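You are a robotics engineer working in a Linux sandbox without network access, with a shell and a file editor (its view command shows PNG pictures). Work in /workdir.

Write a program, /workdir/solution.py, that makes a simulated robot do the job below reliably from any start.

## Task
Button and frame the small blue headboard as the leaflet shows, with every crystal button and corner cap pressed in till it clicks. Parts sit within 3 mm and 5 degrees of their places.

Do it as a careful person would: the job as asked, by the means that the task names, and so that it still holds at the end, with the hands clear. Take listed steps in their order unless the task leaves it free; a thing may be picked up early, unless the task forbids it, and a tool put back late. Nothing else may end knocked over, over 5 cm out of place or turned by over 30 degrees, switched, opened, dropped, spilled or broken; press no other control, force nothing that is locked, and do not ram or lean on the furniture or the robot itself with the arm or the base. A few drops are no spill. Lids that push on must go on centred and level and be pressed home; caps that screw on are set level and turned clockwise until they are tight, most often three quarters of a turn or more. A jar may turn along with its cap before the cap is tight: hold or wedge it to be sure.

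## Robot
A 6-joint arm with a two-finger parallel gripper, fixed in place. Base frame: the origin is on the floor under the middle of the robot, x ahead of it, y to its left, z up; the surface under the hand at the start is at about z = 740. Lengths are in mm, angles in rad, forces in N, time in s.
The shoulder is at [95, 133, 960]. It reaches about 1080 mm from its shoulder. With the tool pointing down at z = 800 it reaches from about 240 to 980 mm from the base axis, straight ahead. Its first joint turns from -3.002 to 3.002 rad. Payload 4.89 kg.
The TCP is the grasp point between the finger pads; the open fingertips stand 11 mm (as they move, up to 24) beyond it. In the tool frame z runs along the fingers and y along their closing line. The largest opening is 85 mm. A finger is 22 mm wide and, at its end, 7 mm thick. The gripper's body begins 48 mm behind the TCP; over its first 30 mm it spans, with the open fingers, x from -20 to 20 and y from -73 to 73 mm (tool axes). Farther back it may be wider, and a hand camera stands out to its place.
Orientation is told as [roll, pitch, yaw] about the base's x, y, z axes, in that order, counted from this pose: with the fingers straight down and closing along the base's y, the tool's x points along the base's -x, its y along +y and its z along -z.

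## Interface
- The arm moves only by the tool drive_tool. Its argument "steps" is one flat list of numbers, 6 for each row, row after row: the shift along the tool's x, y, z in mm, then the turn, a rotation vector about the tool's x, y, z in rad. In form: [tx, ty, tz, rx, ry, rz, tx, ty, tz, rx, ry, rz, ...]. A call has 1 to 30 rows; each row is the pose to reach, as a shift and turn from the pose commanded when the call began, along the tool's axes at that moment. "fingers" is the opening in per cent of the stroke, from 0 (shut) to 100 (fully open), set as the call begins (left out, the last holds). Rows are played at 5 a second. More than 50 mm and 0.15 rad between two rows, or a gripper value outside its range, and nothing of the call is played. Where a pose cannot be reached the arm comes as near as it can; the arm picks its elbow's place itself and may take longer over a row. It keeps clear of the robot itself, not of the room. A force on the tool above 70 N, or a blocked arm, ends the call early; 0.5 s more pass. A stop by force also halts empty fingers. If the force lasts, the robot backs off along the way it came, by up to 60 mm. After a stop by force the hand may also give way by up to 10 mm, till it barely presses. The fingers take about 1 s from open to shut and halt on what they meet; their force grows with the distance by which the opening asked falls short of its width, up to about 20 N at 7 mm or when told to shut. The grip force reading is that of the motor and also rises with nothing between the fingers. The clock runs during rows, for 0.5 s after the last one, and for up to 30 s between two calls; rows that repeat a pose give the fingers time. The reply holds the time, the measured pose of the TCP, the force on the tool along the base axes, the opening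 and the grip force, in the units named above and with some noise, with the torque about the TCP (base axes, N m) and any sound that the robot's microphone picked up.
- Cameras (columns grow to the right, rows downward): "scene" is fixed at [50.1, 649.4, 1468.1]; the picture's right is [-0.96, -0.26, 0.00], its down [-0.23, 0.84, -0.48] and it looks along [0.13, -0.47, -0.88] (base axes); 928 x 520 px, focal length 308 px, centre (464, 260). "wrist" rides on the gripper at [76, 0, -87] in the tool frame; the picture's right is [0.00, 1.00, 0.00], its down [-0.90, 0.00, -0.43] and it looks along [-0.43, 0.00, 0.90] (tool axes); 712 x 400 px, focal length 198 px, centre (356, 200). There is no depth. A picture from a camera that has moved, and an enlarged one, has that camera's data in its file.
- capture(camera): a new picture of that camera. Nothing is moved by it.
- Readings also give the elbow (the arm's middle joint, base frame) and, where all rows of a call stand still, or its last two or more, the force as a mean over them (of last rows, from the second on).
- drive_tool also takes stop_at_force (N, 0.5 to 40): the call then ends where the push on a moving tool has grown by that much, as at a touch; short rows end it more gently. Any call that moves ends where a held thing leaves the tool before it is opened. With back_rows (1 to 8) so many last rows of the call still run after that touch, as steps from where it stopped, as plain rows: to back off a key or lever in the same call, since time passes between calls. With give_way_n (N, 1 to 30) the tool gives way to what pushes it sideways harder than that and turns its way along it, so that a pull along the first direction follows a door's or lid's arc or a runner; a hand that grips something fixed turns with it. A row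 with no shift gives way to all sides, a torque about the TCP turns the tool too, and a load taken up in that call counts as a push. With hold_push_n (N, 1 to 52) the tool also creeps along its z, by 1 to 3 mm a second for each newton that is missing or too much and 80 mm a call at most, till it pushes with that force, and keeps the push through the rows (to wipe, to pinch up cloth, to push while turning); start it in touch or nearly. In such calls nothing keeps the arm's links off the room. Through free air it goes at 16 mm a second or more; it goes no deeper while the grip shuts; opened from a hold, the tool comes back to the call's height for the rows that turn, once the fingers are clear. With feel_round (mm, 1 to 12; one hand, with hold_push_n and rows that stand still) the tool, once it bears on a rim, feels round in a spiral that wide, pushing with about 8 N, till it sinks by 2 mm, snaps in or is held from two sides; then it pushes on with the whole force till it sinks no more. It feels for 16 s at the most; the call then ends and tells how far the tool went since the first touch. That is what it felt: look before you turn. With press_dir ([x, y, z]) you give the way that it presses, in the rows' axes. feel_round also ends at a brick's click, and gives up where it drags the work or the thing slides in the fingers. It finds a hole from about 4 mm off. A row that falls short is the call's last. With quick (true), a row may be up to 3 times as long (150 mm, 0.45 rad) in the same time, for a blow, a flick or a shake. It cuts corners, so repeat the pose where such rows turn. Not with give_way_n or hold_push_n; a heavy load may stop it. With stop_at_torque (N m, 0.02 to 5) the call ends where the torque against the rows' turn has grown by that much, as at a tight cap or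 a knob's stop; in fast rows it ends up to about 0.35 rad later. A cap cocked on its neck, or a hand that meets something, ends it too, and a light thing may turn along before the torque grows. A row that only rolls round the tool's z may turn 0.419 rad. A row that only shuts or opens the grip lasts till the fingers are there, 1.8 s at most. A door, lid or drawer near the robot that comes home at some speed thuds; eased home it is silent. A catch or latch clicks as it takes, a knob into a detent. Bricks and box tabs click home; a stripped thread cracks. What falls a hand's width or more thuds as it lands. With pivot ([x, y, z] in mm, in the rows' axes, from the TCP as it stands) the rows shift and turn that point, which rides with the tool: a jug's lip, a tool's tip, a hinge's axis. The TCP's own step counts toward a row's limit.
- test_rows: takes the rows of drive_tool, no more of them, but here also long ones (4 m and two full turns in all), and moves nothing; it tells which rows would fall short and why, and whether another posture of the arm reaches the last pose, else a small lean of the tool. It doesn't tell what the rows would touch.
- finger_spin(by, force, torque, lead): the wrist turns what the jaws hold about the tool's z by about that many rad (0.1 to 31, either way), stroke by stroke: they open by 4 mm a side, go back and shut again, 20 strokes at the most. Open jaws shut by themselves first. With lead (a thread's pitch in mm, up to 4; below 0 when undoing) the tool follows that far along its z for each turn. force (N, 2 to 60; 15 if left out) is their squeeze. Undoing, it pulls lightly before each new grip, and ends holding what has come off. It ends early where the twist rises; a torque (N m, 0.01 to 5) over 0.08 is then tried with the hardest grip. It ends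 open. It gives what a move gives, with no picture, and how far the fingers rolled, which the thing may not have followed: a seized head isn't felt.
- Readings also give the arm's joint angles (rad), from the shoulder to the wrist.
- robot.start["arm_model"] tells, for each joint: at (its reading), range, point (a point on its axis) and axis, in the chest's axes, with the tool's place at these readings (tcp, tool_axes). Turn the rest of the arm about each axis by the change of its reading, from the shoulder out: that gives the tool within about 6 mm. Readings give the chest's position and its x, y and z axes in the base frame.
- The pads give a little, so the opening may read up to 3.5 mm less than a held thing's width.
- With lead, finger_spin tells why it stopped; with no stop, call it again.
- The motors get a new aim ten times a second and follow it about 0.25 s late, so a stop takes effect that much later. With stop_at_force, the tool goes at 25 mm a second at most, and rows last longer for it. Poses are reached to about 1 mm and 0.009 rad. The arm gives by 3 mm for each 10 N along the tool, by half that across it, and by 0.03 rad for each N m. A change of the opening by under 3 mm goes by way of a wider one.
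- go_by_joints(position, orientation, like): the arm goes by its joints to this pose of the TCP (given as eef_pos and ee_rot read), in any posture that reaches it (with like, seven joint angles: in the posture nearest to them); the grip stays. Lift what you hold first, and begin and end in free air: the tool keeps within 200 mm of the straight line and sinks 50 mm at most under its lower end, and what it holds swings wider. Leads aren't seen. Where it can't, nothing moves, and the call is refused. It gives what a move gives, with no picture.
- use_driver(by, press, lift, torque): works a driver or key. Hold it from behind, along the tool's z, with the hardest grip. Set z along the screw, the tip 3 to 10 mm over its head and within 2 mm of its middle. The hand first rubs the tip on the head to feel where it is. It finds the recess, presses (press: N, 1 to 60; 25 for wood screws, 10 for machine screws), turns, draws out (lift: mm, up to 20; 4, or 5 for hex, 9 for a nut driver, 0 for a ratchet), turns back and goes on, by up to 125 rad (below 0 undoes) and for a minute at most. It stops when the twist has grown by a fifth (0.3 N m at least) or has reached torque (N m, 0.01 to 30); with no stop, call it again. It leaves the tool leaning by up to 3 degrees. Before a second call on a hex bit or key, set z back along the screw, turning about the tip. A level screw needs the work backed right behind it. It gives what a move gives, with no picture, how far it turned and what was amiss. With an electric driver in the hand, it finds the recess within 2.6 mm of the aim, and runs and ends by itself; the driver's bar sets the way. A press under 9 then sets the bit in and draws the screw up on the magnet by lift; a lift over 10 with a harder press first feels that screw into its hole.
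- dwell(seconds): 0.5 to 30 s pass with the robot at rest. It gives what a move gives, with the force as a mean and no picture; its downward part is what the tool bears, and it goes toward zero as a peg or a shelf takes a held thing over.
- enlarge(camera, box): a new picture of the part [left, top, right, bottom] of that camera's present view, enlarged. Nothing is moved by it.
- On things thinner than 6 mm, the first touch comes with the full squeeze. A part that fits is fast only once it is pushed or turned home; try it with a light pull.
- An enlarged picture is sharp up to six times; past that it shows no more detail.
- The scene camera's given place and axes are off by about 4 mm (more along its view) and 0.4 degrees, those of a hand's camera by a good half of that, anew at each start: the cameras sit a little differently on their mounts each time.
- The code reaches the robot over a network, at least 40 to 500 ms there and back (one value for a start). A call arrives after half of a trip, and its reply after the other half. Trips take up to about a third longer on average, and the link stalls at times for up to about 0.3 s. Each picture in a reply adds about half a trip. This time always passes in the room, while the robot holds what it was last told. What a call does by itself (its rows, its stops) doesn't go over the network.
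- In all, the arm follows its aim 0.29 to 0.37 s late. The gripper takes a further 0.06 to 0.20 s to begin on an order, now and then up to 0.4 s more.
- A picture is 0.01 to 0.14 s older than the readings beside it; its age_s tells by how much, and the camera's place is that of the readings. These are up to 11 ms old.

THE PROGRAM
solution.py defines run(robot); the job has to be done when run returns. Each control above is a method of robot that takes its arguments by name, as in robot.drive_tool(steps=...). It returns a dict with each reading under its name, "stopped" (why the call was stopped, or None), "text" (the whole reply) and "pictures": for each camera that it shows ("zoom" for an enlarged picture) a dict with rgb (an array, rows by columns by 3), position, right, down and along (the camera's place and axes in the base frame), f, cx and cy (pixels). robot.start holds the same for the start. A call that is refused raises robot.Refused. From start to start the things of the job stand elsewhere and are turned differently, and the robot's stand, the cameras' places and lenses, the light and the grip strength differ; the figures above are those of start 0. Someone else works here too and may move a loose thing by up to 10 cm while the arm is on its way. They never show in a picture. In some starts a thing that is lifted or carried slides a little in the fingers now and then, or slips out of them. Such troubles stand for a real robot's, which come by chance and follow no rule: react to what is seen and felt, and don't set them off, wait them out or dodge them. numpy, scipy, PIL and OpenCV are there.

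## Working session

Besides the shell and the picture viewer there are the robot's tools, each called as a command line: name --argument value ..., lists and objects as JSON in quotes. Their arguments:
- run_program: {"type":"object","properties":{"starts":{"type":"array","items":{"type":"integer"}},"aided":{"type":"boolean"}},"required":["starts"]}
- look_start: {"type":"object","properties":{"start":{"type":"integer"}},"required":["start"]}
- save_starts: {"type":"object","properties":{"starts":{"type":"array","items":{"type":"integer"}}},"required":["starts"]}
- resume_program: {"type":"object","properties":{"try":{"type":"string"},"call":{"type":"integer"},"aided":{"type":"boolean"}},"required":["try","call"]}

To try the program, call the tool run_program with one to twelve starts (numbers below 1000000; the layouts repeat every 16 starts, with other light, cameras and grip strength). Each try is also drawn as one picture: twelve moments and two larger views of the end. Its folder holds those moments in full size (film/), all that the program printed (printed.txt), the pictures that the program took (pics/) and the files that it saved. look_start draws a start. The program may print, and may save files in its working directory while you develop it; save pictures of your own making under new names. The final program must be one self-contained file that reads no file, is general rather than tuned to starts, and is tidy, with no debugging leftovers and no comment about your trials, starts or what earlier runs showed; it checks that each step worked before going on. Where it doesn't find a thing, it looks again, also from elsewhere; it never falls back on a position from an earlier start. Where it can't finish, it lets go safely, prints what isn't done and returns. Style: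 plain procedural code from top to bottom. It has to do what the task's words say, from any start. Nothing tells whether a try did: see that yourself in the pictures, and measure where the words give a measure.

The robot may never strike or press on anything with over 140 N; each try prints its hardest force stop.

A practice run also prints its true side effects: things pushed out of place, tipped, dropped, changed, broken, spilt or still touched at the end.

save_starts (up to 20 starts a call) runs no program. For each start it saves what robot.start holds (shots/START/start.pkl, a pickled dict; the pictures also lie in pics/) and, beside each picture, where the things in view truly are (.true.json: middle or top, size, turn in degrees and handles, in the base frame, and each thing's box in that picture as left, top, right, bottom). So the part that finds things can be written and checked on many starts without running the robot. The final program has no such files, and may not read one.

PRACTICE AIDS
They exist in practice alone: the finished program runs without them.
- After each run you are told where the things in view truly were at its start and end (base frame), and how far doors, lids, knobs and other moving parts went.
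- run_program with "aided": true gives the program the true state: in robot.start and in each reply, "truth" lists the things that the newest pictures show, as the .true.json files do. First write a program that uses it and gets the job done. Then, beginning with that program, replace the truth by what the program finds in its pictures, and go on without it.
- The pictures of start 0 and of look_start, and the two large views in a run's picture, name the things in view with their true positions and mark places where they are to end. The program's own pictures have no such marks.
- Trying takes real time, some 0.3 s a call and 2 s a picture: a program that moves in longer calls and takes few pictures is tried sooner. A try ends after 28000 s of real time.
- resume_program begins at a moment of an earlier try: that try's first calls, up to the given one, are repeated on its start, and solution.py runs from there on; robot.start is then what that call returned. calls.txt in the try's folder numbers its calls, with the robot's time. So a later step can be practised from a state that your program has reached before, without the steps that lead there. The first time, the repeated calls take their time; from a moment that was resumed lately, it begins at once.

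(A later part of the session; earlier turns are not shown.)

```bash
cd /workdir && ls && wc -l src/*.py && cat mk.sh && cat src/a_core.py
```

```text
ba.py
build.sh
cal3.npy
data.py
dev.py
lib0.py
mk.sh
o0
o1
p.out
pics
runs
sheet.py
shots
solution.py
src
start0
t1.py
t2.py
t3.py
t4.py
t5.py
t6.py
t7.py
t8.py
viz.py
  214 src/a_core.py
  127 src/b_board.py
  151 src/c_edges.py
  255 src/d_scan.py
  175 src/e_room.py
   81 src/f_look.py
  131 src/g_grasp.py
  279 src/h_act.py
   42 src/x_collect.py
   51 src/x_exp1.py
   83 src/x_exp2.py
   15 src/x_exp3.py
   45 src/z_dev.py
 1649 total
#!/bin/bash
cd /workdir
if [ "$1" = final ]; then cat src/[a-h]_*.py | grep -v '#DBG' > solution.py; else cat src/[a-h]_*.py src/z_dev.py $1 > solution.py; fi
python3 -c "import ast;ast.parse(open('solution.py').read())"
"""Button and frame the small headboard: amber buttons, clear buttons, long rails, short rails, caps."""
from types import SimpleNamespace

import cv2
import numpy as np
from scipy.optimize import least_squares
from scipy.spatial.transform import Rotation

UP = np.array([0.0, 0.0, 1.0])
TOOL_DOWN = np.diag([-1.0, 1.0, -1.0])
GIVE = np.array([0.15, 0.15, 0.3])      # mm per N along the tool's axes


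class Trouble(Exception):
    """A step that cannot be finished."""


# ---------------------------------------------------------------- geometry

def unit(v):
    return v / np.maximum(np.linalg.norm(v, axis=-1, keepdims=True), 1e-9)


def turn(vector):
    return Rotation.from_rotvec(vector).as_matrix()


def heading(angle):
    angle = np.asarray(angle, float)
    return np.stack([np.cos(angle), np.sin(angle), 0 * angle], -1)


def bearing(v):
    return np.arctan2(v[..., 1], v[..., 0])


def wrap(angle, period=2 * np.pi):
    return (angle + period / 2) % period - period / 2


def hand(yaw, lean=0.0):
    """Tool axes with the jaws level; a positive lean tips the fingers towards the camera's side."""
    return turn(UP * yaw) @ turn([0.0, lean, 0.0]) @ TOOL_DOWN


def tip_reach(opening):
    """How far the fingertips stand beyond the TCP."""
    return np.sqrt(57.1 ** 2 - (opening / 2 - 4.9) ** 2) - 32.5


# ---------------------------------------------------------------- arm

def measure_arm(model, chest):
    """Link lengths of the arm from its joint axes."""
    point = np.array(model["point"])[[0, 1, 3, 4, 5, 6]] + chest
    normal = np.array(model["axis"][1])
    tcp = np.array(model["tcp"]) + chest
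    tool_z = np.array(model["tool_axes"][2])

    def in_plane(v):
        return np.linalg.norm(v - normal * (v @ normal))

    tool = (tcp - point[4]) @ tool_z
    wrist = tcp - tool_z * tool
    return SimpleNamespace(base=point[0], upper=in_plane(point[2] - point[1]), fore=in_plane(point[3] - point[2]),
                           side=(wrist - point[0]) @ normal, neck=in_plane(wrist - point[3]), tool=tool,
                           spin_limit=model["range"][6][1])


def solve_arm(arm, p, R):
    """Posture for tool poses: reach to spare, the last joint's angle and places along the wrist."""
    x, z = R[..., :, 0], R[..., :, 2]
    wrist = p - arm.tool * z
    flat = wrist - arm.base
    swing = bearing(flat) - np.arcsin(np.clip(arm.side / np.hypot(flat[..., 0], flat[..., 1]), -1, 1))
    normal = heading(swing + np.pi / 2)
    out = unit(np.cross(z, normal))
    knuckle = wrist - arm.neck * out
    span = np.linalg.norm(knuckle - arm.side * normal - arm.base, axis=-1)
    spin = np.arctan2(np.sum(np.cross(out, -x) * z, -1), np.sum(-x * out, -1))
    return SimpleNamespace(spare=arm.upper + arm.fore - span, spin=spin, out=out, wrist=wrist, knuckle=knuckle,
                           normal=normal)


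def spun(arm, p, z, spin):
    """Tool axes with the given z and the given angle of the last joint."""
    out = solve_arm(arm, p, np.stack([z, z, z], -1)).out
    x = -turn(z * spin) @ out
    return np.stack([x, np.cross(z, x), z], -1)


def take_reading(w, reply):
    w.reply = reply
    w.p = np.array(reply["eef_pos"], float)
    w.R = Rotation.from_euler("xyz", reply["ee_rot"]).as_matrix() @ TOOL_DOWN
    w.force = np.array(reply["wrist_force"], float)
    w.opening = reply["opening"]
    w.clicked = w.clicked or "snap" in reply["text"] or "click" in reply["text"]
    return reply


def drive(w, poses, opening=None, **options):
    """Play poses given in the base frame as rows; rows count from the commanded pose, which a push shifts."""
    if opening is not None:
        options["fingers"] = float(np.clip(opening / 0.85, 0, 100))
    for first in range(0, len(poses), 30):
        start_p, start_R = (w.p, w.R) if first == 0 else poses[first - 1]
        if first == 0 and np.linalg.norm(w.force) > 5:
            start_p = w.p - w.R @ (GIVE * (w.force @ w.R))
        rows = [np.r_[(p - start_p) @ start_R, Rotation.from_matrix(start_R.T @ R).as_rotvec()]
                for p, R in poses[first:first + 30]]
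        reply = take_reading(w, w.robot.drive_tool(steps=[float(v) for v in np.ravel(rows)], **options))
        if reply["stopped"]:
            break
    return reply


def path(w, start, goal, step=40.0, swing=0.13):
    """Poses on a straight line; the tool rolls the way round that its last joint allows."""
    (p0, R0), (p1, R1) = start, goal
    spin0, spin1 = solve_arm(w.arm, p0, R0).spin, solve_arm(w.arm, p1, R1).spin
    count = max(1, int(np.ceil(np.linalg.norm(p1 - p0) / step)))
    while True:
        poses = []
        for t in np.arange(1, count + 1) / count:
            p = p0 + t * (p1 - p0)
            poses.append((p, spun(w.arm, p, unit(R0[:, 2] + t * (R1[:, 2] - R0[:, 2])), spin0 + t * (spin1 - spin0))))
        turns = Rotation.from_matrix([R0] + [R for _, R in poses])
        largest = (turns[:-1].inv() * turns[1:]).magnitude().max()
        if largest <= swing:
            return poses
        count = int(np.ceil(count * largest / swing * 1.02))


def move(w, p, R=None, step=40.0, swing=0.13, rest=1, **options):
    poses = path(w, (w.p, w.R), (np.asarray(p, float), w.R if R is None else R), step, swing)
    return drive(w, poses + poses[-1:] * rest, **options)


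def set_fingers(w, opening):
    return drive(w, [(w.p, w.R)] * 3, opening=opening)


# ---------------------------------------------------------------- pictures

def project(view, points):
    local = (points - view.position) @ view.axes
    return view.centre + view.f * local[..., :2] / np.maximum(local[..., 2:], 1.0)


def sight_lines(view, pixels):
    flat = (np.asarray(pixels, float) - view.centre) / view.f
    return np.concatenate([flat, np.ones_like(flat[..., :1])], -1) @ view.axes.T


def on_level(view, pixels, z):
    lines = sight_lines(view, pixels)
    return view.position + lines * ((z - view.position[2]) / lines[..., 2:])


def as_view(picture):
    return SimpleNamespace(rgb=np.asarray(picture["rgb"]).astype(np.float32), position=np.array(picture["position"], float),
                           axes=np.stack([picture["right"], picture["down"], picture["along"]], 1).astype(float),
                           f=float(picture["f"]), centre=np.array([picture["cx"], picture["cy"]]) - 0.5)


def remounted(view, error):
    """The view with the camera's mounting error (shift and turn in its own axes) put right."""
    return SimpleNamespace(**{**vars(view), "position": view.position + view.axes @ error[:3],
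                              "axes": view.axes @ turn(error[3:6])})


def sample(image, pixels):
    grid = np.asarray(pixels, np.float32)
    flat = grid.reshape(-1, grid.shape[-2], 2) if grid.ndim > 2 else grid[None]
    values = cv2.remap(image, flat[..., 0], flat[..., 1], cv2.INTER_LINEAR, borderMode=cv2.BORDER_REPLICATE)
    return values.reshape(grid.shape[:-1] + image.shape[2:])


def in_picture(view, pixels, border=2):
    height, width = view.rgb.shape[:2]
    return np.all((pixels >= border) & (pixels < np.array([width, height]) - border), -1)


def photo(w, target=None, zoom=1.0):
    """A picture of the hand's camera, enlarged around a point of the room."""
    lens = w.lens
    if target is None:
        picture = w.robot.capture(camera="wrist")["pictures"]["wrist"]
    else:
        now = SimpleNamespace(position=w.p + w.R @ lens.position, axes=w.R @ lens.axes, f=lens.f, centre=lens.centre)
        size = lens.size / zoom
        corner = np.clip(project(now, np.asarray(target, float)) - size / 2, 0, lens.size - size)
        picture = w.robot.enlarge(camera="wrist", box=[float(v) for v in np.r_[corner, corner + size]])["pictures"]["zoom"]
    view = remounted(as_view(picture), w.mount_error)
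    view.tool_p, view.tool_R, view.opening = w.p, w.R, w.opening
    return view


def camera_pose(w, target, R, distance):
    """TCP place from which the camera sees the target clear of the fingers."""
    return target - R @ (w.lens.position + distance * np.array([-0.09, 0.0, 1.0]))


def begin(robot):
    w = SimpleNamespace(robot=robot, mount_error=np.zeros(6), clicked=False, held=None, holder=None, leaflet=None,
                        lost=False, table_low=None, loose=[], fixed=[], missed=[], surveys=0, looks=0)
    take_reading(w, robot.start)
    w.arm = measure_arm(robot.start["arm_model"], np.array(robot.start["chest position"], float))
    view = as_view(robot.start["pictures"]["wrist"])
    w.lens = SimpleNamespace(position=(view.position - w.p) @ w.R, axes=w.R.T @ view.axes, f=view.f, centre=view.centre,
                             size=np.array(view.rgb.shape[1::-1], float))
    return w
```

```bash
cd /workdir && cat src/b_board.py src/c_edges.py
```

```text
# ---------------------------------------------------------------- the headboard

AMBER_SEATS = [(0, 55), (34, 0), (-34, 0), (0, -55)]
CLEAR_SEATS = [(68, 55), (-68, 55), (102, 0), (-102, 0), (68, -55), (-68, -55)]
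SOCKETS = np.array(AMBER_SEATS + CLEAR_SEATS, float)
DOWELS = [(-156, -111), (156, -111), (156, 111), (-156, 111)]
SOCKET_HEIGHT = 28.0
TABLE_GUESS = 740.0


def on_board(pose, places, height=0.0):
    """Base coordinates of places on a thing whose pose is (x, y, z, yaw)."""
    places = np.asarray(places, float)
    return (pose[:3] + places[..., :1] * heading(pose[3]) + places[..., 1:2] * heading(pose[3] + np.pi / 2)
            + UP * height)


def spot_cushion(view, z):
    """Rough pose of the blue cushion in a picture, or None."""
    rgb = cv2.GaussianBlur(view.rgb, (0, 0), 1) + 4
    blue = ((rgb[..., 2] > 1.5 * rgb[..., 0]) & (rgb[..., 2] > 1.2 * rgb[..., 1])).astype(np.uint8)
    blue = cv2.morphologyEx(blue, cv2.MORPH_CLOSE, np.ones((3, 3)))
    best, best_miss = None, 140.0
    for outline in cv2.findContours(blue, cv2.RETR_EXTERNAL, cv2.CHAIN_APPROX_NONE)[0]:
        if len(outline) < 40 or sight_lines(view, outline[:, 0])[:, 2].max() > -0.1:
            continue
        (x, y), (length, width), angle = cv2.minAreaRect(on_level(view, outline[:, 0], z)[:, :2].astype(np.float32))
        if length < width:
            length, width, angle = width, length, angle + 90
        miss = abs(length - 278) + abs(width - 184)
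        if miss < best_miss and np.hypot(x, y) < 1100:
            yaw = np.radians(angle)
            yaw += np.pi * (heading(yaw + np.pi / 2)[:2] @ [x, y] < 0)
            best, best_miss = np.array([x, y, z, wrap(yaw)]), miss
    return best


def ring_map(view, middle, half, scale=0.5):
    """Picture of a level square of the room, and how much each place in it looks like a socket's ring."""
    ticks = np.arange(-half, half + scale / 2, scale)
    grid = middle + np.stack(np.broadcast_arrays(ticks[None], ticks[:, None], 0.0), -1)
    pixels = project(view, grid)
    red = np.log(sample(view.rgb[..., 0], pixels) + 25)
    offsets = np.arange(-9, 9 + scale / 2, scale)
    radius = np.hypot(offsets[None], offsets[:, None])
    zones = [radius < 2.6, (radius > 3.9) & (radius < 5.9), (radius > 7.3) & (radius < 9)]
    hole, ring, cloth = [cv2.filter2D(red, -1, (zone / zone.sum()).astype(np.float32)) for zone in zones]
    return grid, np.minimum(ring - hole, ring - cloth) * in_picture(view, pixels, 10)


def match_sockets(view, pose):
    """Pose of the socket pattern that lies near a rough pose, and how well it matches."""
    grid, likeness = ring_map(view, pose[:3], 190, 1.0)
    likeness = cv2.dilate(np.clip(likeness, 0, 0.7).astype(np.float32), np.ones((3, 3)))
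    best = (0.0, pose)
    for yaw in pose[3] + np.arange(-0.2, 0.2, 0.015):
        offsets = np.rint(on_board(np.array([0, 0, 0, yaw]), SOCKETS)[:, :2]).astype(int)
        total = sum(likeness[120 + dy:261 + dy, 120 + dx:261 + dx] for dx, dy in offsets)
        row, column = np.unravel_index(total.argmax(), total.shape)
        if total.max() > best[0]:
            best = (total.max(), np.r_[grid[120 + row, 120 + column], yaw])
    return best


def hole_centre(view, guess, radius, search):
    """Pixel of the middle of a dark round hole in a level face near the guess, or None."""
    scale = 0.25
    ticks = np.arange(-search, search + scale / 2, scale)
    red = np.log(cv2.GaussianBlur(view.rgb[..., 0], (0, 0), 0.6) + 25)
    around = heading(np.arange(32) * np.pi / 16)
    middles = guess + np.stack(np.broadcast_arrays(ticks[None], ticks[:, None], 0.0), -1).reshape(-1, 1, 3)
    steps = (sample(red, project(view, middles + around * (radius + 0.8)))
             - sample(red, project(view, middles + around * (radius - 0.8))))
    middle = middles[np.clip(steps, -1, 0.5).mean(1).argmax(), 0]
    radii = radius + np.arange(-1.5, 1.55, 0.1)
    pixels = project(view, middle + around[:, None] * radii[:, None])
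    if not in_picture(view, pixels).all():
        return None
    slope = np.diff(np.exp(sample(red, pixels)), axis=1).clip(0) ** 2
    rise = sample(red, pixels[:, -6]) - sample(red, pixels[:, 5])
    edge = slope @ (radii[1:] - 0.05) / (slope.sum(1) + 1e-6)
    good = rise > 0.15
    if good.sum() < 22:
        return None
    fit = least_squares(lambda x: around[good, :2] @ x[:2] + x[2] - edge[good], [0, 0, radius], loss="soft_l1", f_scale=0.1)
    return project(view, middle + np.r_[fit.x[:2], 0]) if np.median(np.abs(fit.fun)) < 0.25 else None


def fit_board(views, pose):
    """The headboard's pose and the camera's mounting error from the sockets seen in several views."""
    seen = []
    for view in views:
        score, rough = match_sockets(view, pose)
        if score < 1.5:
            continue
        for index, guess in enumerate(on_board(rough, SOCKETS)):
            pixel = hole_centre(view, guess, 3.4, 3.0)
            if pixel is not None:
                seen.append((view, index, pixel))
        pose = np.r_[rough[:2], pose[2], rough[3]]

    def misses(x):
        sockets = on_board(x[6:], SOCKETS)
        apart = [project(remounted(view, x), sockets[index]) - pixel for view, index, pixel in seen]
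        return np.r_[np.ravel(apart), x[:3] * 0.04, x[3:6] * 25]

    fit = least_squares(misses, np.r_[np.zeros(6), pose], loss="soft_l1", f_scale=0.3, x_scale=[1, 1, 1, 0.005, 0.005, 0.005, 1, 1, 1, 0.005])
    close = np.hypot(*fit.fun[:-6].reshape(-1, 2).T) < 0.8
    print('fit', len(seen), close.sum(), np.median(np.abs(fit.fun)).round(3), fit.x.round(4)) #DBG
    return fit.x[6:], fit.x[:6], close.sum()


def find_board(w):
    """Find the headboard and calibrate the hand's camera on its sockets."""
    z = TABLE_GUESS + SOCKET_HEIGHT
    pose = spot_cushion(as_view(w.robot.start["pictures"]["scene"]), z)
    away = pose[3] + np.pi / 2
    views = []
    for yaw, lean in ((0, 0.0), (1.45, -0.4), (1.45, 0.12), (-1.45, 0.12), (-1.45, -0.4), (0, -0.5)):
        R = hand(away + yaw, lean)
        target = pose[:3] - 25 * heading(away)
        move(w, camera_pose(w, target, R, 270), R, opening=85, rest=2)
        views.append(photo(w, pose[:3], 2))
    w.board, w.mount_error, count = fit_board(views, pose)
    w.table = w.board[2] - SOCKET_HEIGHT


# ---------------------------------------------------------------- fitting shapes to the edges in pictures
# A shape is a table of edge pieces: place, direction times length, the normals of the two faces that meet there,
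# and how plainly it shows as a crease (0: only where it is the outline).

def straight_edge(start, end, face, other_face, crease=1.0, spacing=6.0):
    start, end = np.array(start, float), np.array(end, float)
    count = int(np.ceil(np.linalg.norm(end - start) / spacing))
    piece = (end - start) / count
    return np.array([np.r_[start + piece * (k + 0.5), piece, face, other_face, crease] for k in range(count)])


def round_edge(middle, radius, face, other_face, crease=1.0, count=28):
    """A level circle; the faces' normals are given as (outward, upward)."""
    return np.array([np.r_[middle + radius * out, np.cross(UP, out) * 2 * np.pi * radius / count,
                           out * face[0] + UP * face[1], out * other_face[0] + UP * other_face[1], crease]
                     for out in heading(np.arange(count) * 2 * np.pi / count)])


def lathe(profile, count=24):
    """Edges of a convex round body whose profile lists radius, height and crease from the bottom up."""
    profile = np.array(profile, float)
    faces = unit(np.diff(profile[:, 1::-1], axis=0) * [1, -1])
    edges = [round_edge(UP * height, radius, below, above, crease, int(np.clip(radius * 1.7, 6, 26)))
             for (radius, height, crease), below, above in zip(profile[1:-1], faces, faces[1:])]
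    for low, high, face in zip(profile[1:-2], profile[2:-1], faces[1:]):
        for angle in np.arange(count) * 2 * np.pi / count:
            sides = heading([angle - np.pi / count, angle + np.pi / count]) * face[0] + UP * face[1]
            edges.append(straight_edge(heading(angle) * low[0] + UP * low[1], heading(angle) * high[0] + UP * high[1],
                                       *sides, crease=0.0, spacing=3.0))
    return np.vstack(edges)


def edge_map(view, distance, spread):
    """Edge directions (as doubled angles) weighted by how much they stand out, smeared by spread mm."""
    scale = view.f / distance
    blur, smear = round(float(np.clip(0.35 * scale, 0.7, 2.2)), 1), round(spread * scale * 2) / 2
    cache = vars(view).setdefault("edge_maps", {})
    if (blur, 0) not in cache:
        image = np.log(view.rgb + 20)
        image = cv2.GaussianBlur(2.0 * image - image.mean(2, keepdims=True), (0, 0), blur)
        slope = (cv2.Scharr(image, -1, 1, 0) + 1j * cv2.Scharr(image, -1, 0, 1)) * (blur / 32)
        doubled = (slope ** 2).mean(2)
        strength = np.sqrt(np.abs(doubled)).astype(np.float32) + 1e-6
        field = doubled / strength / np.maximum(strength, 1.1 * cv2.GaussianBlur(strength, (0, 0), 2 * blur) + 0.02)
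        cache[blur, 0] = np.dstack([field.real, field.imag]).astype(np.float32)
    if (blur, smear) not in cache:
        cache[blur, smear] = cv2.GaussianBlur(cache[blur, 0], (0, 0), smear) * np.sqrt(1 + (smear / blur / 1.3) ** 2)
    return cache[blur, smear]


def visible_edges(view, shape, centre, R):
    """Camera coordinates, doubled normal angles and lengths of the edge pieces that a view shows."""
    eye = (view.position - centre) @ R
    sight = eye - shape.edges[:, :3]
    facing = [np.einsum("ij,ij->i", sight, shape.edges[:, at:at + 3]) > 0 for at in (6, 9)]
    weight = np.where(facing[0] != facing[1], 1.0, facing[0] * shape.edges[:, 12])
    if shape.brim:
        radius, height = shape.brim
        rise = (height - shape.edges[:, 2]) / np.maximum(sight[:, 2], 1e-3)
        weight *= (rise < 1e-6) | (np.hypot(*(shape.edges[:, :2].T + sight[:, :2].T * rise)) > radius)
    edges = shape.edges[weight > 0]
    local = (centre + edges[:, :3] @ R.T - view.position) @ view.axes
    along = edges[:, 3:6] @ R.T @ view.axes
    along = (along[:, :2] - local[:, :2] * along[:, 2:] / local[:, 2:]) @ [1, 1j]
    normal = -(along / (np.abs(along) + 1e-9)) ** 2
    return local, np.stack([normal.real, normal.imag], 1), np.abs(along) * weight[weight > 0]


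def edge_scores(views, shape, centre, R, shifts, spread):
    """For each shift of a posed shape, the length of its edges that the views bear out, and their whole length.
    A round part must be borne out all round, so what only one direction of edges gives does not count."""
    found, whole = np.zeros(len(shifts)), 1e-6
    for view in views:
        local, normal, length = visible_edges(view, shape, centre, R)
        inside = in_picture(view, view.centre + view.f * local[:, :2] / np.maximum(local[:, 2:], 1), 0)
        local, normal, length = local[inside].astype(np.float32), normal[inside], length[inside]
        if length.sum() > 1:
            x, y, z = map(np.add.outer, (shifts @ view.axes).T.astype(np.float32), local.T)
            scale = np.float32(view.f) / z
            columns, rows = x * scale + np.float32(view.centre[0]), y * scale + np.float32(view.centre[1])
            field = edge_map(view, 25 * np.ceil(np.linalg.norm(centre - view.position) / 25), spread)
            values = cv2.remap(field, columns, rows, cv2.INTER_LINEAR).reshape(len(shifts), -1)
            usual = length @ normal / length.sum()
            weights = np.c_[np.ones(len(normal)), (normal - usual) / (1.1 - np.hypot(*usual))] * length[:, None]
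            sums = values @ (normal[:, :, None] * weights[:, None]).reshape(-1, 3).astype(np.float32)
            found += sums[:, 0] - bool(shape.drums) * 0.8 * np.hypot(sums[:, 1], sums[:, 2])
            whole += length.sum()
    return found, whole


def lattice(step, *directions):
    """Shifts on a grid; each direction comes with the number of steps to either side."""
    shifts = np.zeros((1, 3))
    for direction, count in directions:
        shifts = (shifts[:, None] + np.arange(-count, count + 1)[:, None] * step * np.asarray(direction)).reshape(-1, 3)
    return shifts


def best_shift(views, shape, centre, R, shifts, spread):
    found, whole = edge_scores(views, shape, centre, R, shifts, spread)
    return SimpleNamespace(shape=shape, centre=centre + shifts[found.argmax()], R=R, match=found.max() / whole,
                           evidence=(found.max() - 0.2 * whole) / len(views))


def refine(views, fit, slides, swings, steps=(1.2, 0.6, 0.3)):
    """Climb to the pose that the edges bear out best, sliding along and turning about the given directions."""
    for step in steps:
        shifts = lattice(step, *[(direction, 1) for direction in slides])
        spread = step * (step > 0.4) * 0.7
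        fit = best_shift(views, fit.shape, fit.centre, fit.R, shifts, spread)
        turns = [turn(sign * 1.3 * step / fit.shape.radius * np.asarray(swing)) for swing in swings for sign in (-1, 1)]
        for _ in range(6):
            tries = [best_shift(views, fit.shape, fit.centre, T @ fit.R, shifts, spread) for T in turns + [np.eye(3)]]
            best = max(tries, key=lambda tried: tried.evidence)
            if best.evidence < fit.evidence + 1e-3:
                break
            fit = best
    return fit


# ---------------------------------------------------------------- the parts

def round_shape(name, edges, drums, brim=None):
    """Drums are the solid pieces: radius, bottom and top. The origin lies where the fingers hold the part."""
    return SimpleNamespace(name=name, edges=np.vstack(edges), drums=drums, brim=brim,
                           radius=drums[0][0], width=2 * drums[0][0], foot=-min(drum[1] for drum in drums))


BUTTON = round_shape("button",
                     [lathe([(0, -6.5, 0), (15, -4.5, 0.8), (15, 1.5, 1.0), (10.3, 5.2, 0.5), (0, 6.5, 0)]),
                      lathe([(0, -20.5, 0), (1.1, -20.5, 1.0), (3, -17.3, 0), (3, -6.5, 0), (0, -6.5, 0)])],
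                     [(15, -4.5, 1.5), (10.3, 1.5, 6.5), (3, -17.3, -4.5), (1.1, -20.5, -17.3)], brim=(15, -4.5))
CAP = round_shape("cap",
                  [lathe([(0, -8.5, 0), (10.8, -8.5, 1.0), (10.8, 1.5, 0.6), (10, 4.1, 0), (7.6, 6.4, 0), (4, 8, 0), (0, 8.5, 0)]),
                   round_edge(UP * -8.5, 4.5, (0, -1), (0, -1), 2.0, 12)],
                  [(11, -8.5, 2.5), (7, 2.5, 8.5)])


def depth_below(shape, axis):
    """How far a round part reaches below its origin."""
    level = np.sqrt(max(0.0, 1 - axis[2] ** 2))
    return max(radius * level - end * axis[2] for radius, *ends in shape.drums for end in ends)


def tipped(tilt, azimuth):
    return turn(UP * azimuth) @ turn([0.0, tilt, 0.0])


def tilt_of(R):
    return np.arccos(np.clip(R[..., 2, 2], -1, 1))
```

```bash
cd /workdir && cat src/d_scan.py src/e_room.py
```

```text
def rail_shape(name, length, lap):
    """Lap is the height of the faces in which the two holes are seen, from the rail's middle."""
    half, x, y = length / 2, *np.eye(3)[:2]
    edges = []
    for side in (-1, 1):
        edges += [straight_edge((28 - half, 14 * side, z), (half - 28, 14 * side, z), UP * z, y * side, 0.0, 12.0)
                  for z in (-12, 11)]
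        edges += [straight_edge((31 - half, at * side, 12.3), (half - 31, at * side, 12.3), UP, UP, 0.3, 14.0)
                  for at in (6, 8)]
        for z, face in ((lap, UP), (lap - 12, -UP)):
            edges.append(straight_edge((half * side, -14, z), (half * side, 14, z), face, x * side, 0.3, 3.0))
            edges += [straight_edge(((half - 28) * end, 14 * side, z), (half * end, 14 * side, z), face, y * side, 0.3)
                      for end in (-1, 1)]
        edges.append(round_edge(np.array([(half - 14) * side, 0, lap]), 4.6, (0, 1), (0, 1), 3.0, 16))
    return SimpleNamespace(name=name, edges=np.vstack(edges), brim=None, drums=None, radius=half, width=28.0, foot=12.0,
                           lap=lap, holes=np.array([[14 - half, 0, lap], [half - 14, 0, lap]]))


def drawn_shape(radius, *edges):
    return SimpleNamespace(edges=np.vstack(edges), brim=None, drums=None, radius=radius)


def outline(corners, spacing=8.0):
    return np.vstack([straight_edge(start, end, UP, UP, 1.0, spacing) for start, end in zip(corners, corners[1:])])


LONG_RAIL, SHORT_RAIL = rail_shape("long rail", 340, 0.0), rail_shape("short rail", 250, 12.0)
HOLDER_HALF = np.array([111.0, 82.0, 15.0])
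HOLDER_HOLES = np.array([(x, y, 15) for x in (-58, 0, 58) for y in (-55, 55)] + [(x, 0, 15) for x in (-87, -29, 29, 87)])
HOLDER = drawn_shape(120, outline(HOLDER_HALF * [(-1, -1, 1), (1, -1, 1), (1, 1, 1), (-1, 1, 1), (-1, -1, 1)]),
                     *[round_edge(hole, 3.5, (0, 1), (0, 1), 2.0, 10) for hole in HOLDER_HOLES])
LEAFLET_CORNERS = np.array([(-211, 150, 260), (-211, 0, 0), (211, 0, 0), (211, 150, 260)], float)
LEAFLET, LEAFLET_FOOT = drawn_shape(211, outline(LEAFLET_CORNERS)), drawn_shape(211, outline(LEAFLET_CORNERS[1:3] * 0.7))


# ---------------------------------------------------------------- finding things

def views_of(views, place, most=4):
    """The views that show a place, the nearest first."""
    showing = [view for view in views if in_picture(view, project(view, place), 12)]
    return sorted(showing, key=lambda view: np.linalg.norm(view.position - place))[:most]


def peaks(score, least, apart):
    """Rows and columns of the local maxima of a map, the highest first."""
    rows, columns = np.nonzero((score >= cv2.dilate(score, np.ones((apart, apart)))) & (score > least))
    order = np.argsort(-score[rows, columns])
    return rows[order], columns[order]


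def hole_view(view, z):
    """A view straight down, at a pixel per mm, of how much each place looks like a dark round hole."""
    flat = SimpleNamespace(position=view.position, axes=np.diag([1.0, -1.0, -1.0]), f=view.position[2] - z,
                           centre=np.array([500.0, 500.0]))
    ground = on_level(flat, np.dstack(np.meshgrid(np.arange(1000), np.arange(1000))), z)
    pixels = project(view, ground)
    light = np.log(sample(cv2.GaussianBlur(view.rgb.mean(2), (0, 0), 0.7), pixels) + 20)
    ring = cv2.circle(np.zeros((17, 17), np.uint8), (8, 8), 8, 1)
    flat.rgb = np.clip(cv2.erode(light, ring) - cv2.GaussianBlur(light, (0, 0), 1.5), 0, 0.8)
    flat.rgb[~in_picture(view, pixels, 8)] = np.nan
    return flat


def find_holes(w, views):
    """Places of the dark round holes on which the views agree."""
    flats = [hole_view(view, w.table + 20) for view in views]
    holes, levels = [], w.table + np.arange(6.0, 75.0)[:, None]
    for flat in flats:
        rows, columns = peaks(np.nan_to_num(flat.rgb), 0.3, 9)
        for pixel in list(zip(columns, rows))[:80]:
            ray = on_level(flat, np.array([pixel]), levels)
            seen = np.array([sample(other.rgb, project(other, ray)) for other in flats])
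            agreed = np.nansum(seen, 0) / np.maximum(np.isfinite(seen).sum(0), 2.0)
            agreed = np.convolve(agreed, np.hanning(9) / 4, "same")
            holes.append((agreed.max(), ray[agreed.argmax()]))
    places = []
    for agreed, place in sorted(holes, key=lambda hole: -hole[0]):
        if agreed > 0.22 and all(np.linalg.norm(place - other) > 9 for other in places):
            places.append(place)
    return np.array(places).reshape(-1, 3)


def hole_pairs(holes, distance, slack):
    apart = np.linalg.norm(holes[:, None] - holes, axis=-1)
    return [(holes[a], holes[b]) for a, b in zip(*np.nonzero(np.triu(np.abs(apart - distance) < slack)))]


def fit_rail(w, views, fit):
    """Refine a rail's pose; one that lies on the table is taken as level."""
    fit = refine(views, fit, np.eye(3), fit.R.T * [[6], [1], [1]], (2.0, 1.0, 0.5))
    if abs(fit.centre[2] - w.table - 12) < 2.5 and abs(fit.R[2, 0]) < 0.02:
        fit.centre[2], fit.R = w.table + 12, turn(UP * bearing(fit.R[:, 0]))
        fit = refine(views, fit, np.eye(3)[:2], [UP], (0.8, 0.4, 0.2))
    return fit


def find_rails(w, views, holes):
    fits = []
    for shape in (LONG_RAIL, SHORT_RAIL):
        for start, end in hole_pairs(holes, 2 * shape.radius - 28, 5):
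            R = turn(UP * bearing(end - start)) @ turn([0, -np.arcsin(unit(end - start)[2]), 0])
            fit = best_shift(views, shape, (start + end) / 2 - R[:, 2] * shape.lap, R, lattice(1.2, (R[:, 1], 1), (UP, 2)), 1.4)
            if fit.match > 0.17:
                fits.append(fit_rail(w, views, fit))
    rails = []
    for fit in sorted(fits, key=lambda fit: -fit.match):
        if fit.match > 0.52 and all(np.linalg.norm(fit.centre - rail.centre) > 20 for rail in rails + w.fixed):
            fit.colour = None
            rails.append(fit)
    return rails


def find_holder(w, views, holes):
    """The wooden block with ten holes, or None."""
    fits = []
    for start, end in hole_pairs(holes[np.abs(holes[:, 2] - w.table - 30) < 6], 58, 2.5):
        R = turn(UP * bearing(end - start))
        fits += [best_shift(views, HOLDER, np.r_[(start - R @ hole)[:2], w.table + 15], R, np.zeros((1, 3)), 2.0)
                 for hole in HOLDER_HOLES]
    fits = [refine(views, fit, np.eye(3), [UP], (2.4, 1.2, 0.6)) for fit in sorted(fits, key=lambda fit: -fit.match)[:3]]
    return max([fit for fit in fits if fit.match > 0.35], key=lambda fit: fit.match, default=None)


def find_leaflet(w, views):
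    """The leaflet that leans behind the headboard, or None: first its foot, then its two sides."""
    feet = []
    for yaw in w.board[3] + np.arange(-0.4, 0.4, 0.012):
        for u in (-120, 0, 120):
            feet.append(best_shift(views, LEAFLET_FOOT, on_board(w.board, (u, 250), -SOCKET_HEIGHT), turn(UP * yaw),
                                   lattice(1.5, (heading(w.board[3] + np.pi / 2), 66)), 1.2))
    fits = [best_shift(views, LEAFLET, foot.centre, foot.R, lattice(2.0, (foot.R[:, 0], 90)), 2.0)
            for foot in sorted(feet, key=lambda foot: -foot.match)[:20]]
    fit = refine(views, max(fits, key=lambda fit: fit.match), np.eye(3)[:2], [UP], (2.4, 1.2))
    return fit if fit.match > 0.3 else None


def round_candidates(views, places, searched):
    """The places of a grid at which something like a button or cap shows, the likeliest first."""
    poses = [(CAP, np.eye(3)), (BUTTON, np.eye(3)), (BUTTON, tipped(np.pi, 0))]
    poses += [(CAP, tipped(1.57, azimuth)) for azimuth in np.arange(4) * np.pi / 2]
    poses += [(BUTTON, tipped(tilt, azimuth)) for tilt in (0.87, 1.57, 2.3) for azimuth in np.arange(10) * np.pi / 5]
    patch = lattice(3.5, ((1, 0, 0), 2), ((0, 1, 0), 2))
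    patch = patch[np.linalg.norm(patch, axis=1) < 8] + UP * 15
    score = np.zeros(searched.shape, np.float32)
    tiles = np.arange(len(score))[:, None] // 32 * 1000 + np.arange(score.shape[1]) // 32
    for tile in np.unique(tiles[searched]):
        cells = searched & (tiles == tile)
        near = views_of(views, places[cells].mean(0), 3)
        glitter = [np.log(sample(view.rgb, project(view, places[cells][:, None] + patch)) + 15).std(1).mean(1) for view in near]
        cells[cells] = np.mean(glitter, 0) > 0.09 if near else False
        for shape, R in poses if cells.any() else []:
            middle = places[cells].mean(0)
            found, whole = edge_scores(near, shape, middle + UP * depth_below(shape, R[:, 2]), R, places[cells] - middle, 1.2)
            score[cells] = np.maximum(score[cells], found / (whole + 25 * len(near)))
    return places[peaks(score, 0.2, 9)]


def hues(colours):
    """How much greener than red, and greener than blue, colours are."""
    logs = np.log(colours + 8)
    return np.stack([logs[..., 1] - logs[..., 0], logs[..., 1] - logs[..., 2]], -1)


def colour_of(w, views, fit):
    """'amber' or 'clear' by a button's crystal; None where too little of the crystal shows."""
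    out = heading(np.arange(12) * np.pi / 6)
    points = fit.centre + np.vstack([out * 5 + UP * 5.9, out * 12 + UP * 3.9]) @ fit.R.T
    normals = unit(np.vstack([out * 0.13 + UP, out * 0.8 + UP])) @ fit.R.T
    colours = np.vstack([sample(view.rgb, project(view, points))[normals @ unit(view.position - fit.centre) > 0.25]
                         for view in views])
    if len(colours) < 5:
        return None
    return "amber" if np.percentile(hues(colours)[:, 1], 40) - w.table_hue[1] > 0.17 else "clear"


def looks_right(w, views, fit):
    """Whether the inside of a fitted part glitters, as no shadow does, and is golden if it is a cap."""
    points = fit.centre + lattice(fit.shape.radius / 6, (fit.R[:, 0], 3), (fit.R[:, 1], 3), (fit.R[:, 2], 1))
    colours = np.array([sample(view.rgb, project(view, points)) for view in views])
    light = np.log(colours.mean(2) + 15)
    glitter = np.median(np.abs(light - np.median(light, 1, keepdims=True)), 1).mean()
    fit.glitter = glitter #DBG
    return glitter > 0.05 and (fit.shape is BUTTON or np.median(hues(colours)[..., 1]) - w.table_hue[1] > 0.22)


def fit_round(views, shape, place, floors):
    """The best pose of a button or cap that rests near a place on one of the given levels."""
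    shifts = lattice(1.5, ((1, 0, 0), 5), ((0, 1, 0), 5))
    steady = np.radians((0, 50, 90, 180) if shape is BUTTON else (0, 90, 180))
    fits = []
    for tilt in np.r_[steady, np.radians((25, 70, 115, 140) if shape is BUTTON else ())]:
        count = max(1, int(18 * np.sin(tilt)))
        for R in [tipped(tilt, azimuth) for azimuth in np.arange(count) * 2 * np.pi / count]:
            fits += [best_shift(views, shape, np.r_[place[:2], floor + depth_below(shape, R[:, 2])], R, shifts, 1.0)
                     for floor in floors]
    fits.sort(key=lambda fit: -fit.evidence)
    if fits[0].match < 0.22:
        return fits[0]
    leaders = []
    for fit in fits[:10]:
        if len(leaders) < 3 and all(fit.R[:, 2] @ other.R[:, 2] < 0.85 for other in leaders):
            leaders.append(fit)
    leaders = [refine(views, fit, np.eye(3), fit.R.T[:2] if shape is BUTTON else [UP], (1.0, 0.5)) for fit in leaders]
    leaders += [refine(views, fit, np.eye(3), [], (1.0, 0.5)) for fit in [fit for fit in fits if abs(fit.R[2, 2]) > 0.99][:2]]

    def merit(fit):
        afloat = np.abs(fit.centre[2] - depth_below(shape, fit.R[:, 2]) - np.array(floors)).min()
        askew = np.abs(steady - tilt_of(fit.R)).min()
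        fallen_cap = shape is CAP and fit.R[2, 2] < 0.9
        return fit.evidence * (1 - 0.04 * np.clip(afloat - 1.5, 0, 8) - 0.12 * min(askew / 0.08, 1) - 0.2 * fallen_cap)

    return max(leaders, key=merit)


def find_round_parts(w, views, places, searched, most):
    """The loose buttons and caps that rest on the searched places of a grid."""
    solids = furniture(w) + solids_of([part for part in w.loose if not part.shape.drums])
    places = np.dstack([places[..., :2], floor_under(w, places, solids)])
    found = []
    for place in round_candidates(views, places, searched)[:most]:
        near = views_of(views, place, 3)
        if not near or any(np.linalg.norm((place - part.centre)[:2]) < 11 and part.match > 0.5 for part in found):
            continue
        floors = np.unique(floor_under(w, place + lattice(9, ((1, 0, 0), 1), ((0, 1, 0), 1)), solids).round())[:2]
        for shape in (BUTTON, CAP):
            fit = fit_round(near, shape, place, floors)
            buried = min(distance_to(piece, fit.centre) for piece in solids) < 3
            if fit.match > (0.3 if shape is BUTTON else 0.4) and not buried and looks_right(w, near, fit):
                fit.colour = colour_of(w, near, fit) if shape is BUTTON else None
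                found.append(fit)
    parts = []
    for fit in sorted(found, key=lambda fit: -fit.match):
        if all(np.linalg.norm(fit.centre - part.centre) > 0.78 * (fit.shape.radius + part.shape.radius)
               for part in parts + [part for part in w.fixed if part.shape.drums]):
            parts.append(fit)
    return parts


def find_table(w, views):
    """The table's hue and its extent along the headboard's axes, as far as the views show it."""
    grid = np.dstack(np.meshgrid(np.arange(-700.0, 700, 5), np.arange(-400.0, 500, 5)))
    places = on_board(w.board, grid, -SOCKET_HEIGHT)
    seen = np.full((len(views),) + grid.shape, np.nan)
    for hue, view in zip(seen, views):
        pixels = project(view, places)
        colours = sample(cv2.GaussianBlur(view.rgb, (0, 0), 2), pixels)
        shown = in_picture(view, pixels) & (colours.max(2) < 245)
        hue[shown] = hues(colours)[shown]
    w.table_hue = np.nanmedian(seen[:, np.abs(grid[..., 1]) < 220], (0, 1))
    green = np.any(np.all(np.abs(seen - w.table_hue - [0.02, 0]) < [0.075, 0.13], -1), 0).astype(np.uint8)
    _, labels, sizes, _ = cv2.connectedComponentsWithStats(cv2.morphologyEx(green, cv2.MORPH_OPEN, np.ones((3, 3))))
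    top = grid[sizes[labels, cv2.CC_STAT_AREA] * (labels > 0) > 1500]
    w.table_low, w.table_high = np.percentile(top, 0.5, axis=0), np.percentile(top, 99.5, axis=0)


# ---------------------------------------------------------------- solids in the room

def solid(centre, R, half, round_=False, margin=0.0):
    """A box, or a drum round its z, with the room that the hand has to leave around it."""
    return SimpleNamespace(centre=np.asarray(centre, float), R=R, half=np.array(half, float), round=round_, margin=margin)


def part_solids(shape, centre, R):
    if shape.drums:
        return [solid(centre + R[:, 2] * (low + high) / 2, R, (radius, radius, (high - low) / 2), True)
                for radius, low, high in shape.drums]
    return [solid(centre, R, (shape.radius - 28, 14, 12)), solid(centre + R[:, 2] * (shape.lap - 6), R, (shape.radius, 14, 6))]


def furniture(w):
    """The headboard in its jig, the parts fixed to it, and the holder."""
    R = turn(UP * w.board[3])

    def block(u, v, half_u, half_v, height):
        return solid(on_board(w.board, (u, v), height / 2 - SOCKET_HEIGHT), R, (half_u, half_v, height / 2))

    solids = [block(0, 0, 170, 125, 12), block(0, 0, 140, 95, 28), block(0, 0, 125, 80, 30.5)]
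    for side in (-1, 1):
        solids += [block(0, 134.5 * side, 69, 8.5, 12), block(178.5 * side, 0, 8.5, 50, 12)]
    solids += [block(u, v, 4, 4, 46) for u, v in DOWELS]
    if w.holder:
        solids.append(solid(w.holder.centre, w.holder.R, HOLDER_HALF, margin=1.0))
    return solids + [piece for part in w.fixed for piece in part_solids(part.shape, part.centre, part.R)]


def leaflet_solids(w):
    """The leaning sheet and the stand behind it; where it was not seen, all that room is left free."""
    sheet = w.leaflet or SimpleNamespace(centre=on_board(w.board, (0, 190), -SOCKET_HEIGHT), R=turn(UP * w.board[3]))
    half = 213 if w.leaflet else 300
    leaning = sheet.R @ turn([-np.pi / 6, 0, 0])
    return [solid(sheet.centre + leaning @ [0, 60, 150], leaning, (half, 60, 152), margin=12.0),
            solid(sheet.centre + sheet.R @ [0, 200, 130], sheet.R, (half, 50, 130), margin=12.0)]


def distance_to(piece, points):
    """Distance of points from a solid, below zero inside it."""
    x, y, z = np.moveaxis(np.abs((points - piece.centre) @ piece.R), -1, 0)
    gaps = [np.hypot(x, y) - piece.half[0]] if piece.round else [x - piece.half[0], y - piece.half[1]]
    gaps.append(z - piece.half[2])
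    return np.sqrt(sum(np.maximum(gap, 0) ** 2 for gap in gaps)) + np.minimum(np.maximum.reduce(gaps), 0)


def floor_under(w, places, solids):
    """Height of the highest level face under each place."""
    floor = np.full(places.shape[:-1], w.table)
    for piece in solids:
        level = np.concatenate([places[..., :2], np.full_like(places[..., :1], piece.centre[2])], -1)
        floor = np.where(distance_to(piece, level) < 0, np.maximum(floor, piece.centre[2] + piece.half[2]), floor)
    return floor


def solids_of(parts):
    return [piece for part in parts for piece in part_solids(part.shape, part.centre, part.R)]


def standing_solids(w):
    """All that is not a loose part, with whatever may stand behind and beside the table."""
    solids = furniture(w) + leaflet_solids(w)
    if w.table_low is not None:
        R = turn(UP * w.board[3])
        solids += [solid(on_board(w.board, (0, w.table_high[1] + 130), 300), R, (900, 100, 400)),
                   solid(on_board(w.board, (w.table_high[0] + 190, 0)), R, (100, 500, 200)),
                   solid(on_board(w.board, (w.table_low[0] - 250, 0)), R, (100, 500, 200))]
    return solids


def all_solids(w, but=None):
    return standing_solids(w) + solids_of([part for part in w.loose if part is not but])


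def hand_balls(opening):
    """The hand as balls in the tool frame: x, y, z and radius."""
    tip, half = tip_reach(opening), opening / 2
    balls = [(0, y, -68, 24) for y in (-46, -23, 0, 23, 46)] + [(0, 0, z, 42) for z in (-110, -140, -170)]
    balls += [(0, 0, -205, 48), (0, 0, -242, 63), (74, 0, -98, 21), (85, 0, -102, 21), (55, 0, -115, 21),
              (-38, 0, -98, 24), (-38, 0, -112, 24)]
    for side in (-1, 1):
        balls += [(x, side * (half + out), tip - back, 0) for x in (-11, -5.5, 0, 5.5, 11)
                  for out, back in ((0, 0), (7, 0), (0, 8), (13, 8), (0, 18), (13, 18), (0, 28), (13, 28))]
        balls += [(x, side * (half + out), tip - back, 11) for x in (-7, 7) for out, back in ((10, 40), (22, 50), (24, 62))]
    return np.array(balls, float)


def clearance(w, p, R, opening, solids, held=None):
    """For each of many tool poses, the least room between the hand, with what it holds, and the room's solids."""
    balls = hand_balls(opening)
    if held:
        points = held.offset + held.shape.edges[::5, :3] @ held.R.T
        balls = np.vstack([balls, np.c_[points, np.zeros(len(points))]])
    posture = solve_arm(w.arm, p, R)
    joints = np.stack([posture.knuckle, posture.knuckle - w.arm.side * posture.normal], 1)
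    points = np.concatenate([p[:, None] + balls[:, :3] @ np.swapaxes(R, 1, 2), joints], 1)
    radii = np.r_[balls[:, 3], 66, 66]
    underside = points[..., 2] - radii
    room = underside.min(1) - w.table
    for piece in solids:
        near = underside.min(0) < piece.centre[2] + np.abs(piece.R[2]) @ piece.half + 40
        if near.any():
            room = np.minimum(room, (distance_to(piece, points[:, near]) - radii[near]).min(1) - piece.margin)
    return room


def reachable(w, p, R, spare=12.0):
    posture = solve_arm(w.arm, p, R)
    return ((posture.spare > spare) & (np.abs(posture.spin) < w.arm.spin_limit - 0.08)
            & (np.linalg.norm((posture.wrist - w.arm.base)[..., :2], axis=-1) > 290))


def spin_change(w, p, R):
    return np.abs(solve_arm(w.arm, p, R).spin - solve_arm(w.arm, w.p, w.R).spin)


# ---------------------------------------------------------------- getting about

def arrived(w, p, R, slack=5.0):
    return np.linalg.norm(w.p - p) < slack and Rotation.from_matrix(w.R.T @ R).magnitude() < 0.01 * slack


def settle(w, p, R, step=25.0):
    """Go straight to a pose and take out what is left of the error."""
    for _ in range(4):
        if arrived(w, p, R, 0.5) or move(w, p, R, step, rest=0)["stopped"]:
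            break


def travel(w, p, R, opening=None):
    """Go to a pose by the lowest way that is clear. Tells whether the hand got there."""
    solids, step = all_solids(w), 28.0 if w.held else 45.0
    back = -heading(w.board[3] + np.pi / 2)
    ways = [[(p, R)]]
    for pull in (0, 80, 160):
        for rise in (0, 15, 35, 70, 130, 220):
            z = max(w.p[2], p[2]) + rise
            ways.append([(np.r_[w.p[:2], z] + back * pull, w.R), (np.r_[p[:2], z] + back * pull, R), (p, R)])
    best, most_room = None, -np.inf
    for way in ways:
        legs = [path(w, start, goal, step) for start, goal in zip([(w.p, w.R)] + way, way)]
        places, turns = map(np.array, zip(*legs[len(legs) // 2]))
        room = clearance(w, places, turns, max(w.opening, opening or 0), solids, w.held).min()
        if all(solve_arm(w.arm, *map(np.array, zip(*leg))).spare.min() > 3 for leg in legs) and room > most_room:
            best, most_room = sum(legs, []), room
        if most_room > 9:
            break
    note('travel', round(most_room), len(best or [])) if most_room < 9 else None #DBG
    if most_room < 0:
        return False
    drive(w, best + best[-1:], opening)
    note('NOT ARRIVED', (w.p-p).round(1), w.reply['stopped'], w.reply['joint angles']) if not arrived(w, p, R) else None #DBG
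    return arrived(w, p, R)


def pose_above(w, place_of, target, yaw, opening):
    """The most upright pose that is reachable and clear; place_of gives the TCP's place for the tool's axes."""
    across = np.cross(UP, unit((w.arm.base - target) * [1, 1, 0]))
    choices = sorted(((lean, swing) for lean in np.arange(0, 0.9, 0.05) for swing in np.arange(-7, 8) * 0.4),
                     key=lambda choice: choice[0] + 0.25 * abs(choice[1]))
    R = np.array([turn(across * lean) @ hand(yaw + swing) for lean, swing in choices])
    p = np.array([place_of(axes) for axes in R])
    good = reachable(w, p, R, 20) & (clearance(w, p, R, opening, all_solids(w)) > 8)
    return (p[good.argmax()], R[good.argmax()]) if good.any() else None


def look_from(w, target, distance, zoom, yaw, side=0.0):
    """Picture of a place from above, a little from the side; an empty list where the arm cannot get there."""
    pose = pose_above(w, lambda R: camera_pose(w, target, R, distance) + R[:, 1] * side, target, yaw, 60)
    if not (pose and travel(w, *pose, opening=60)):
        return []
    return [photo(w, target, zoom)]
```

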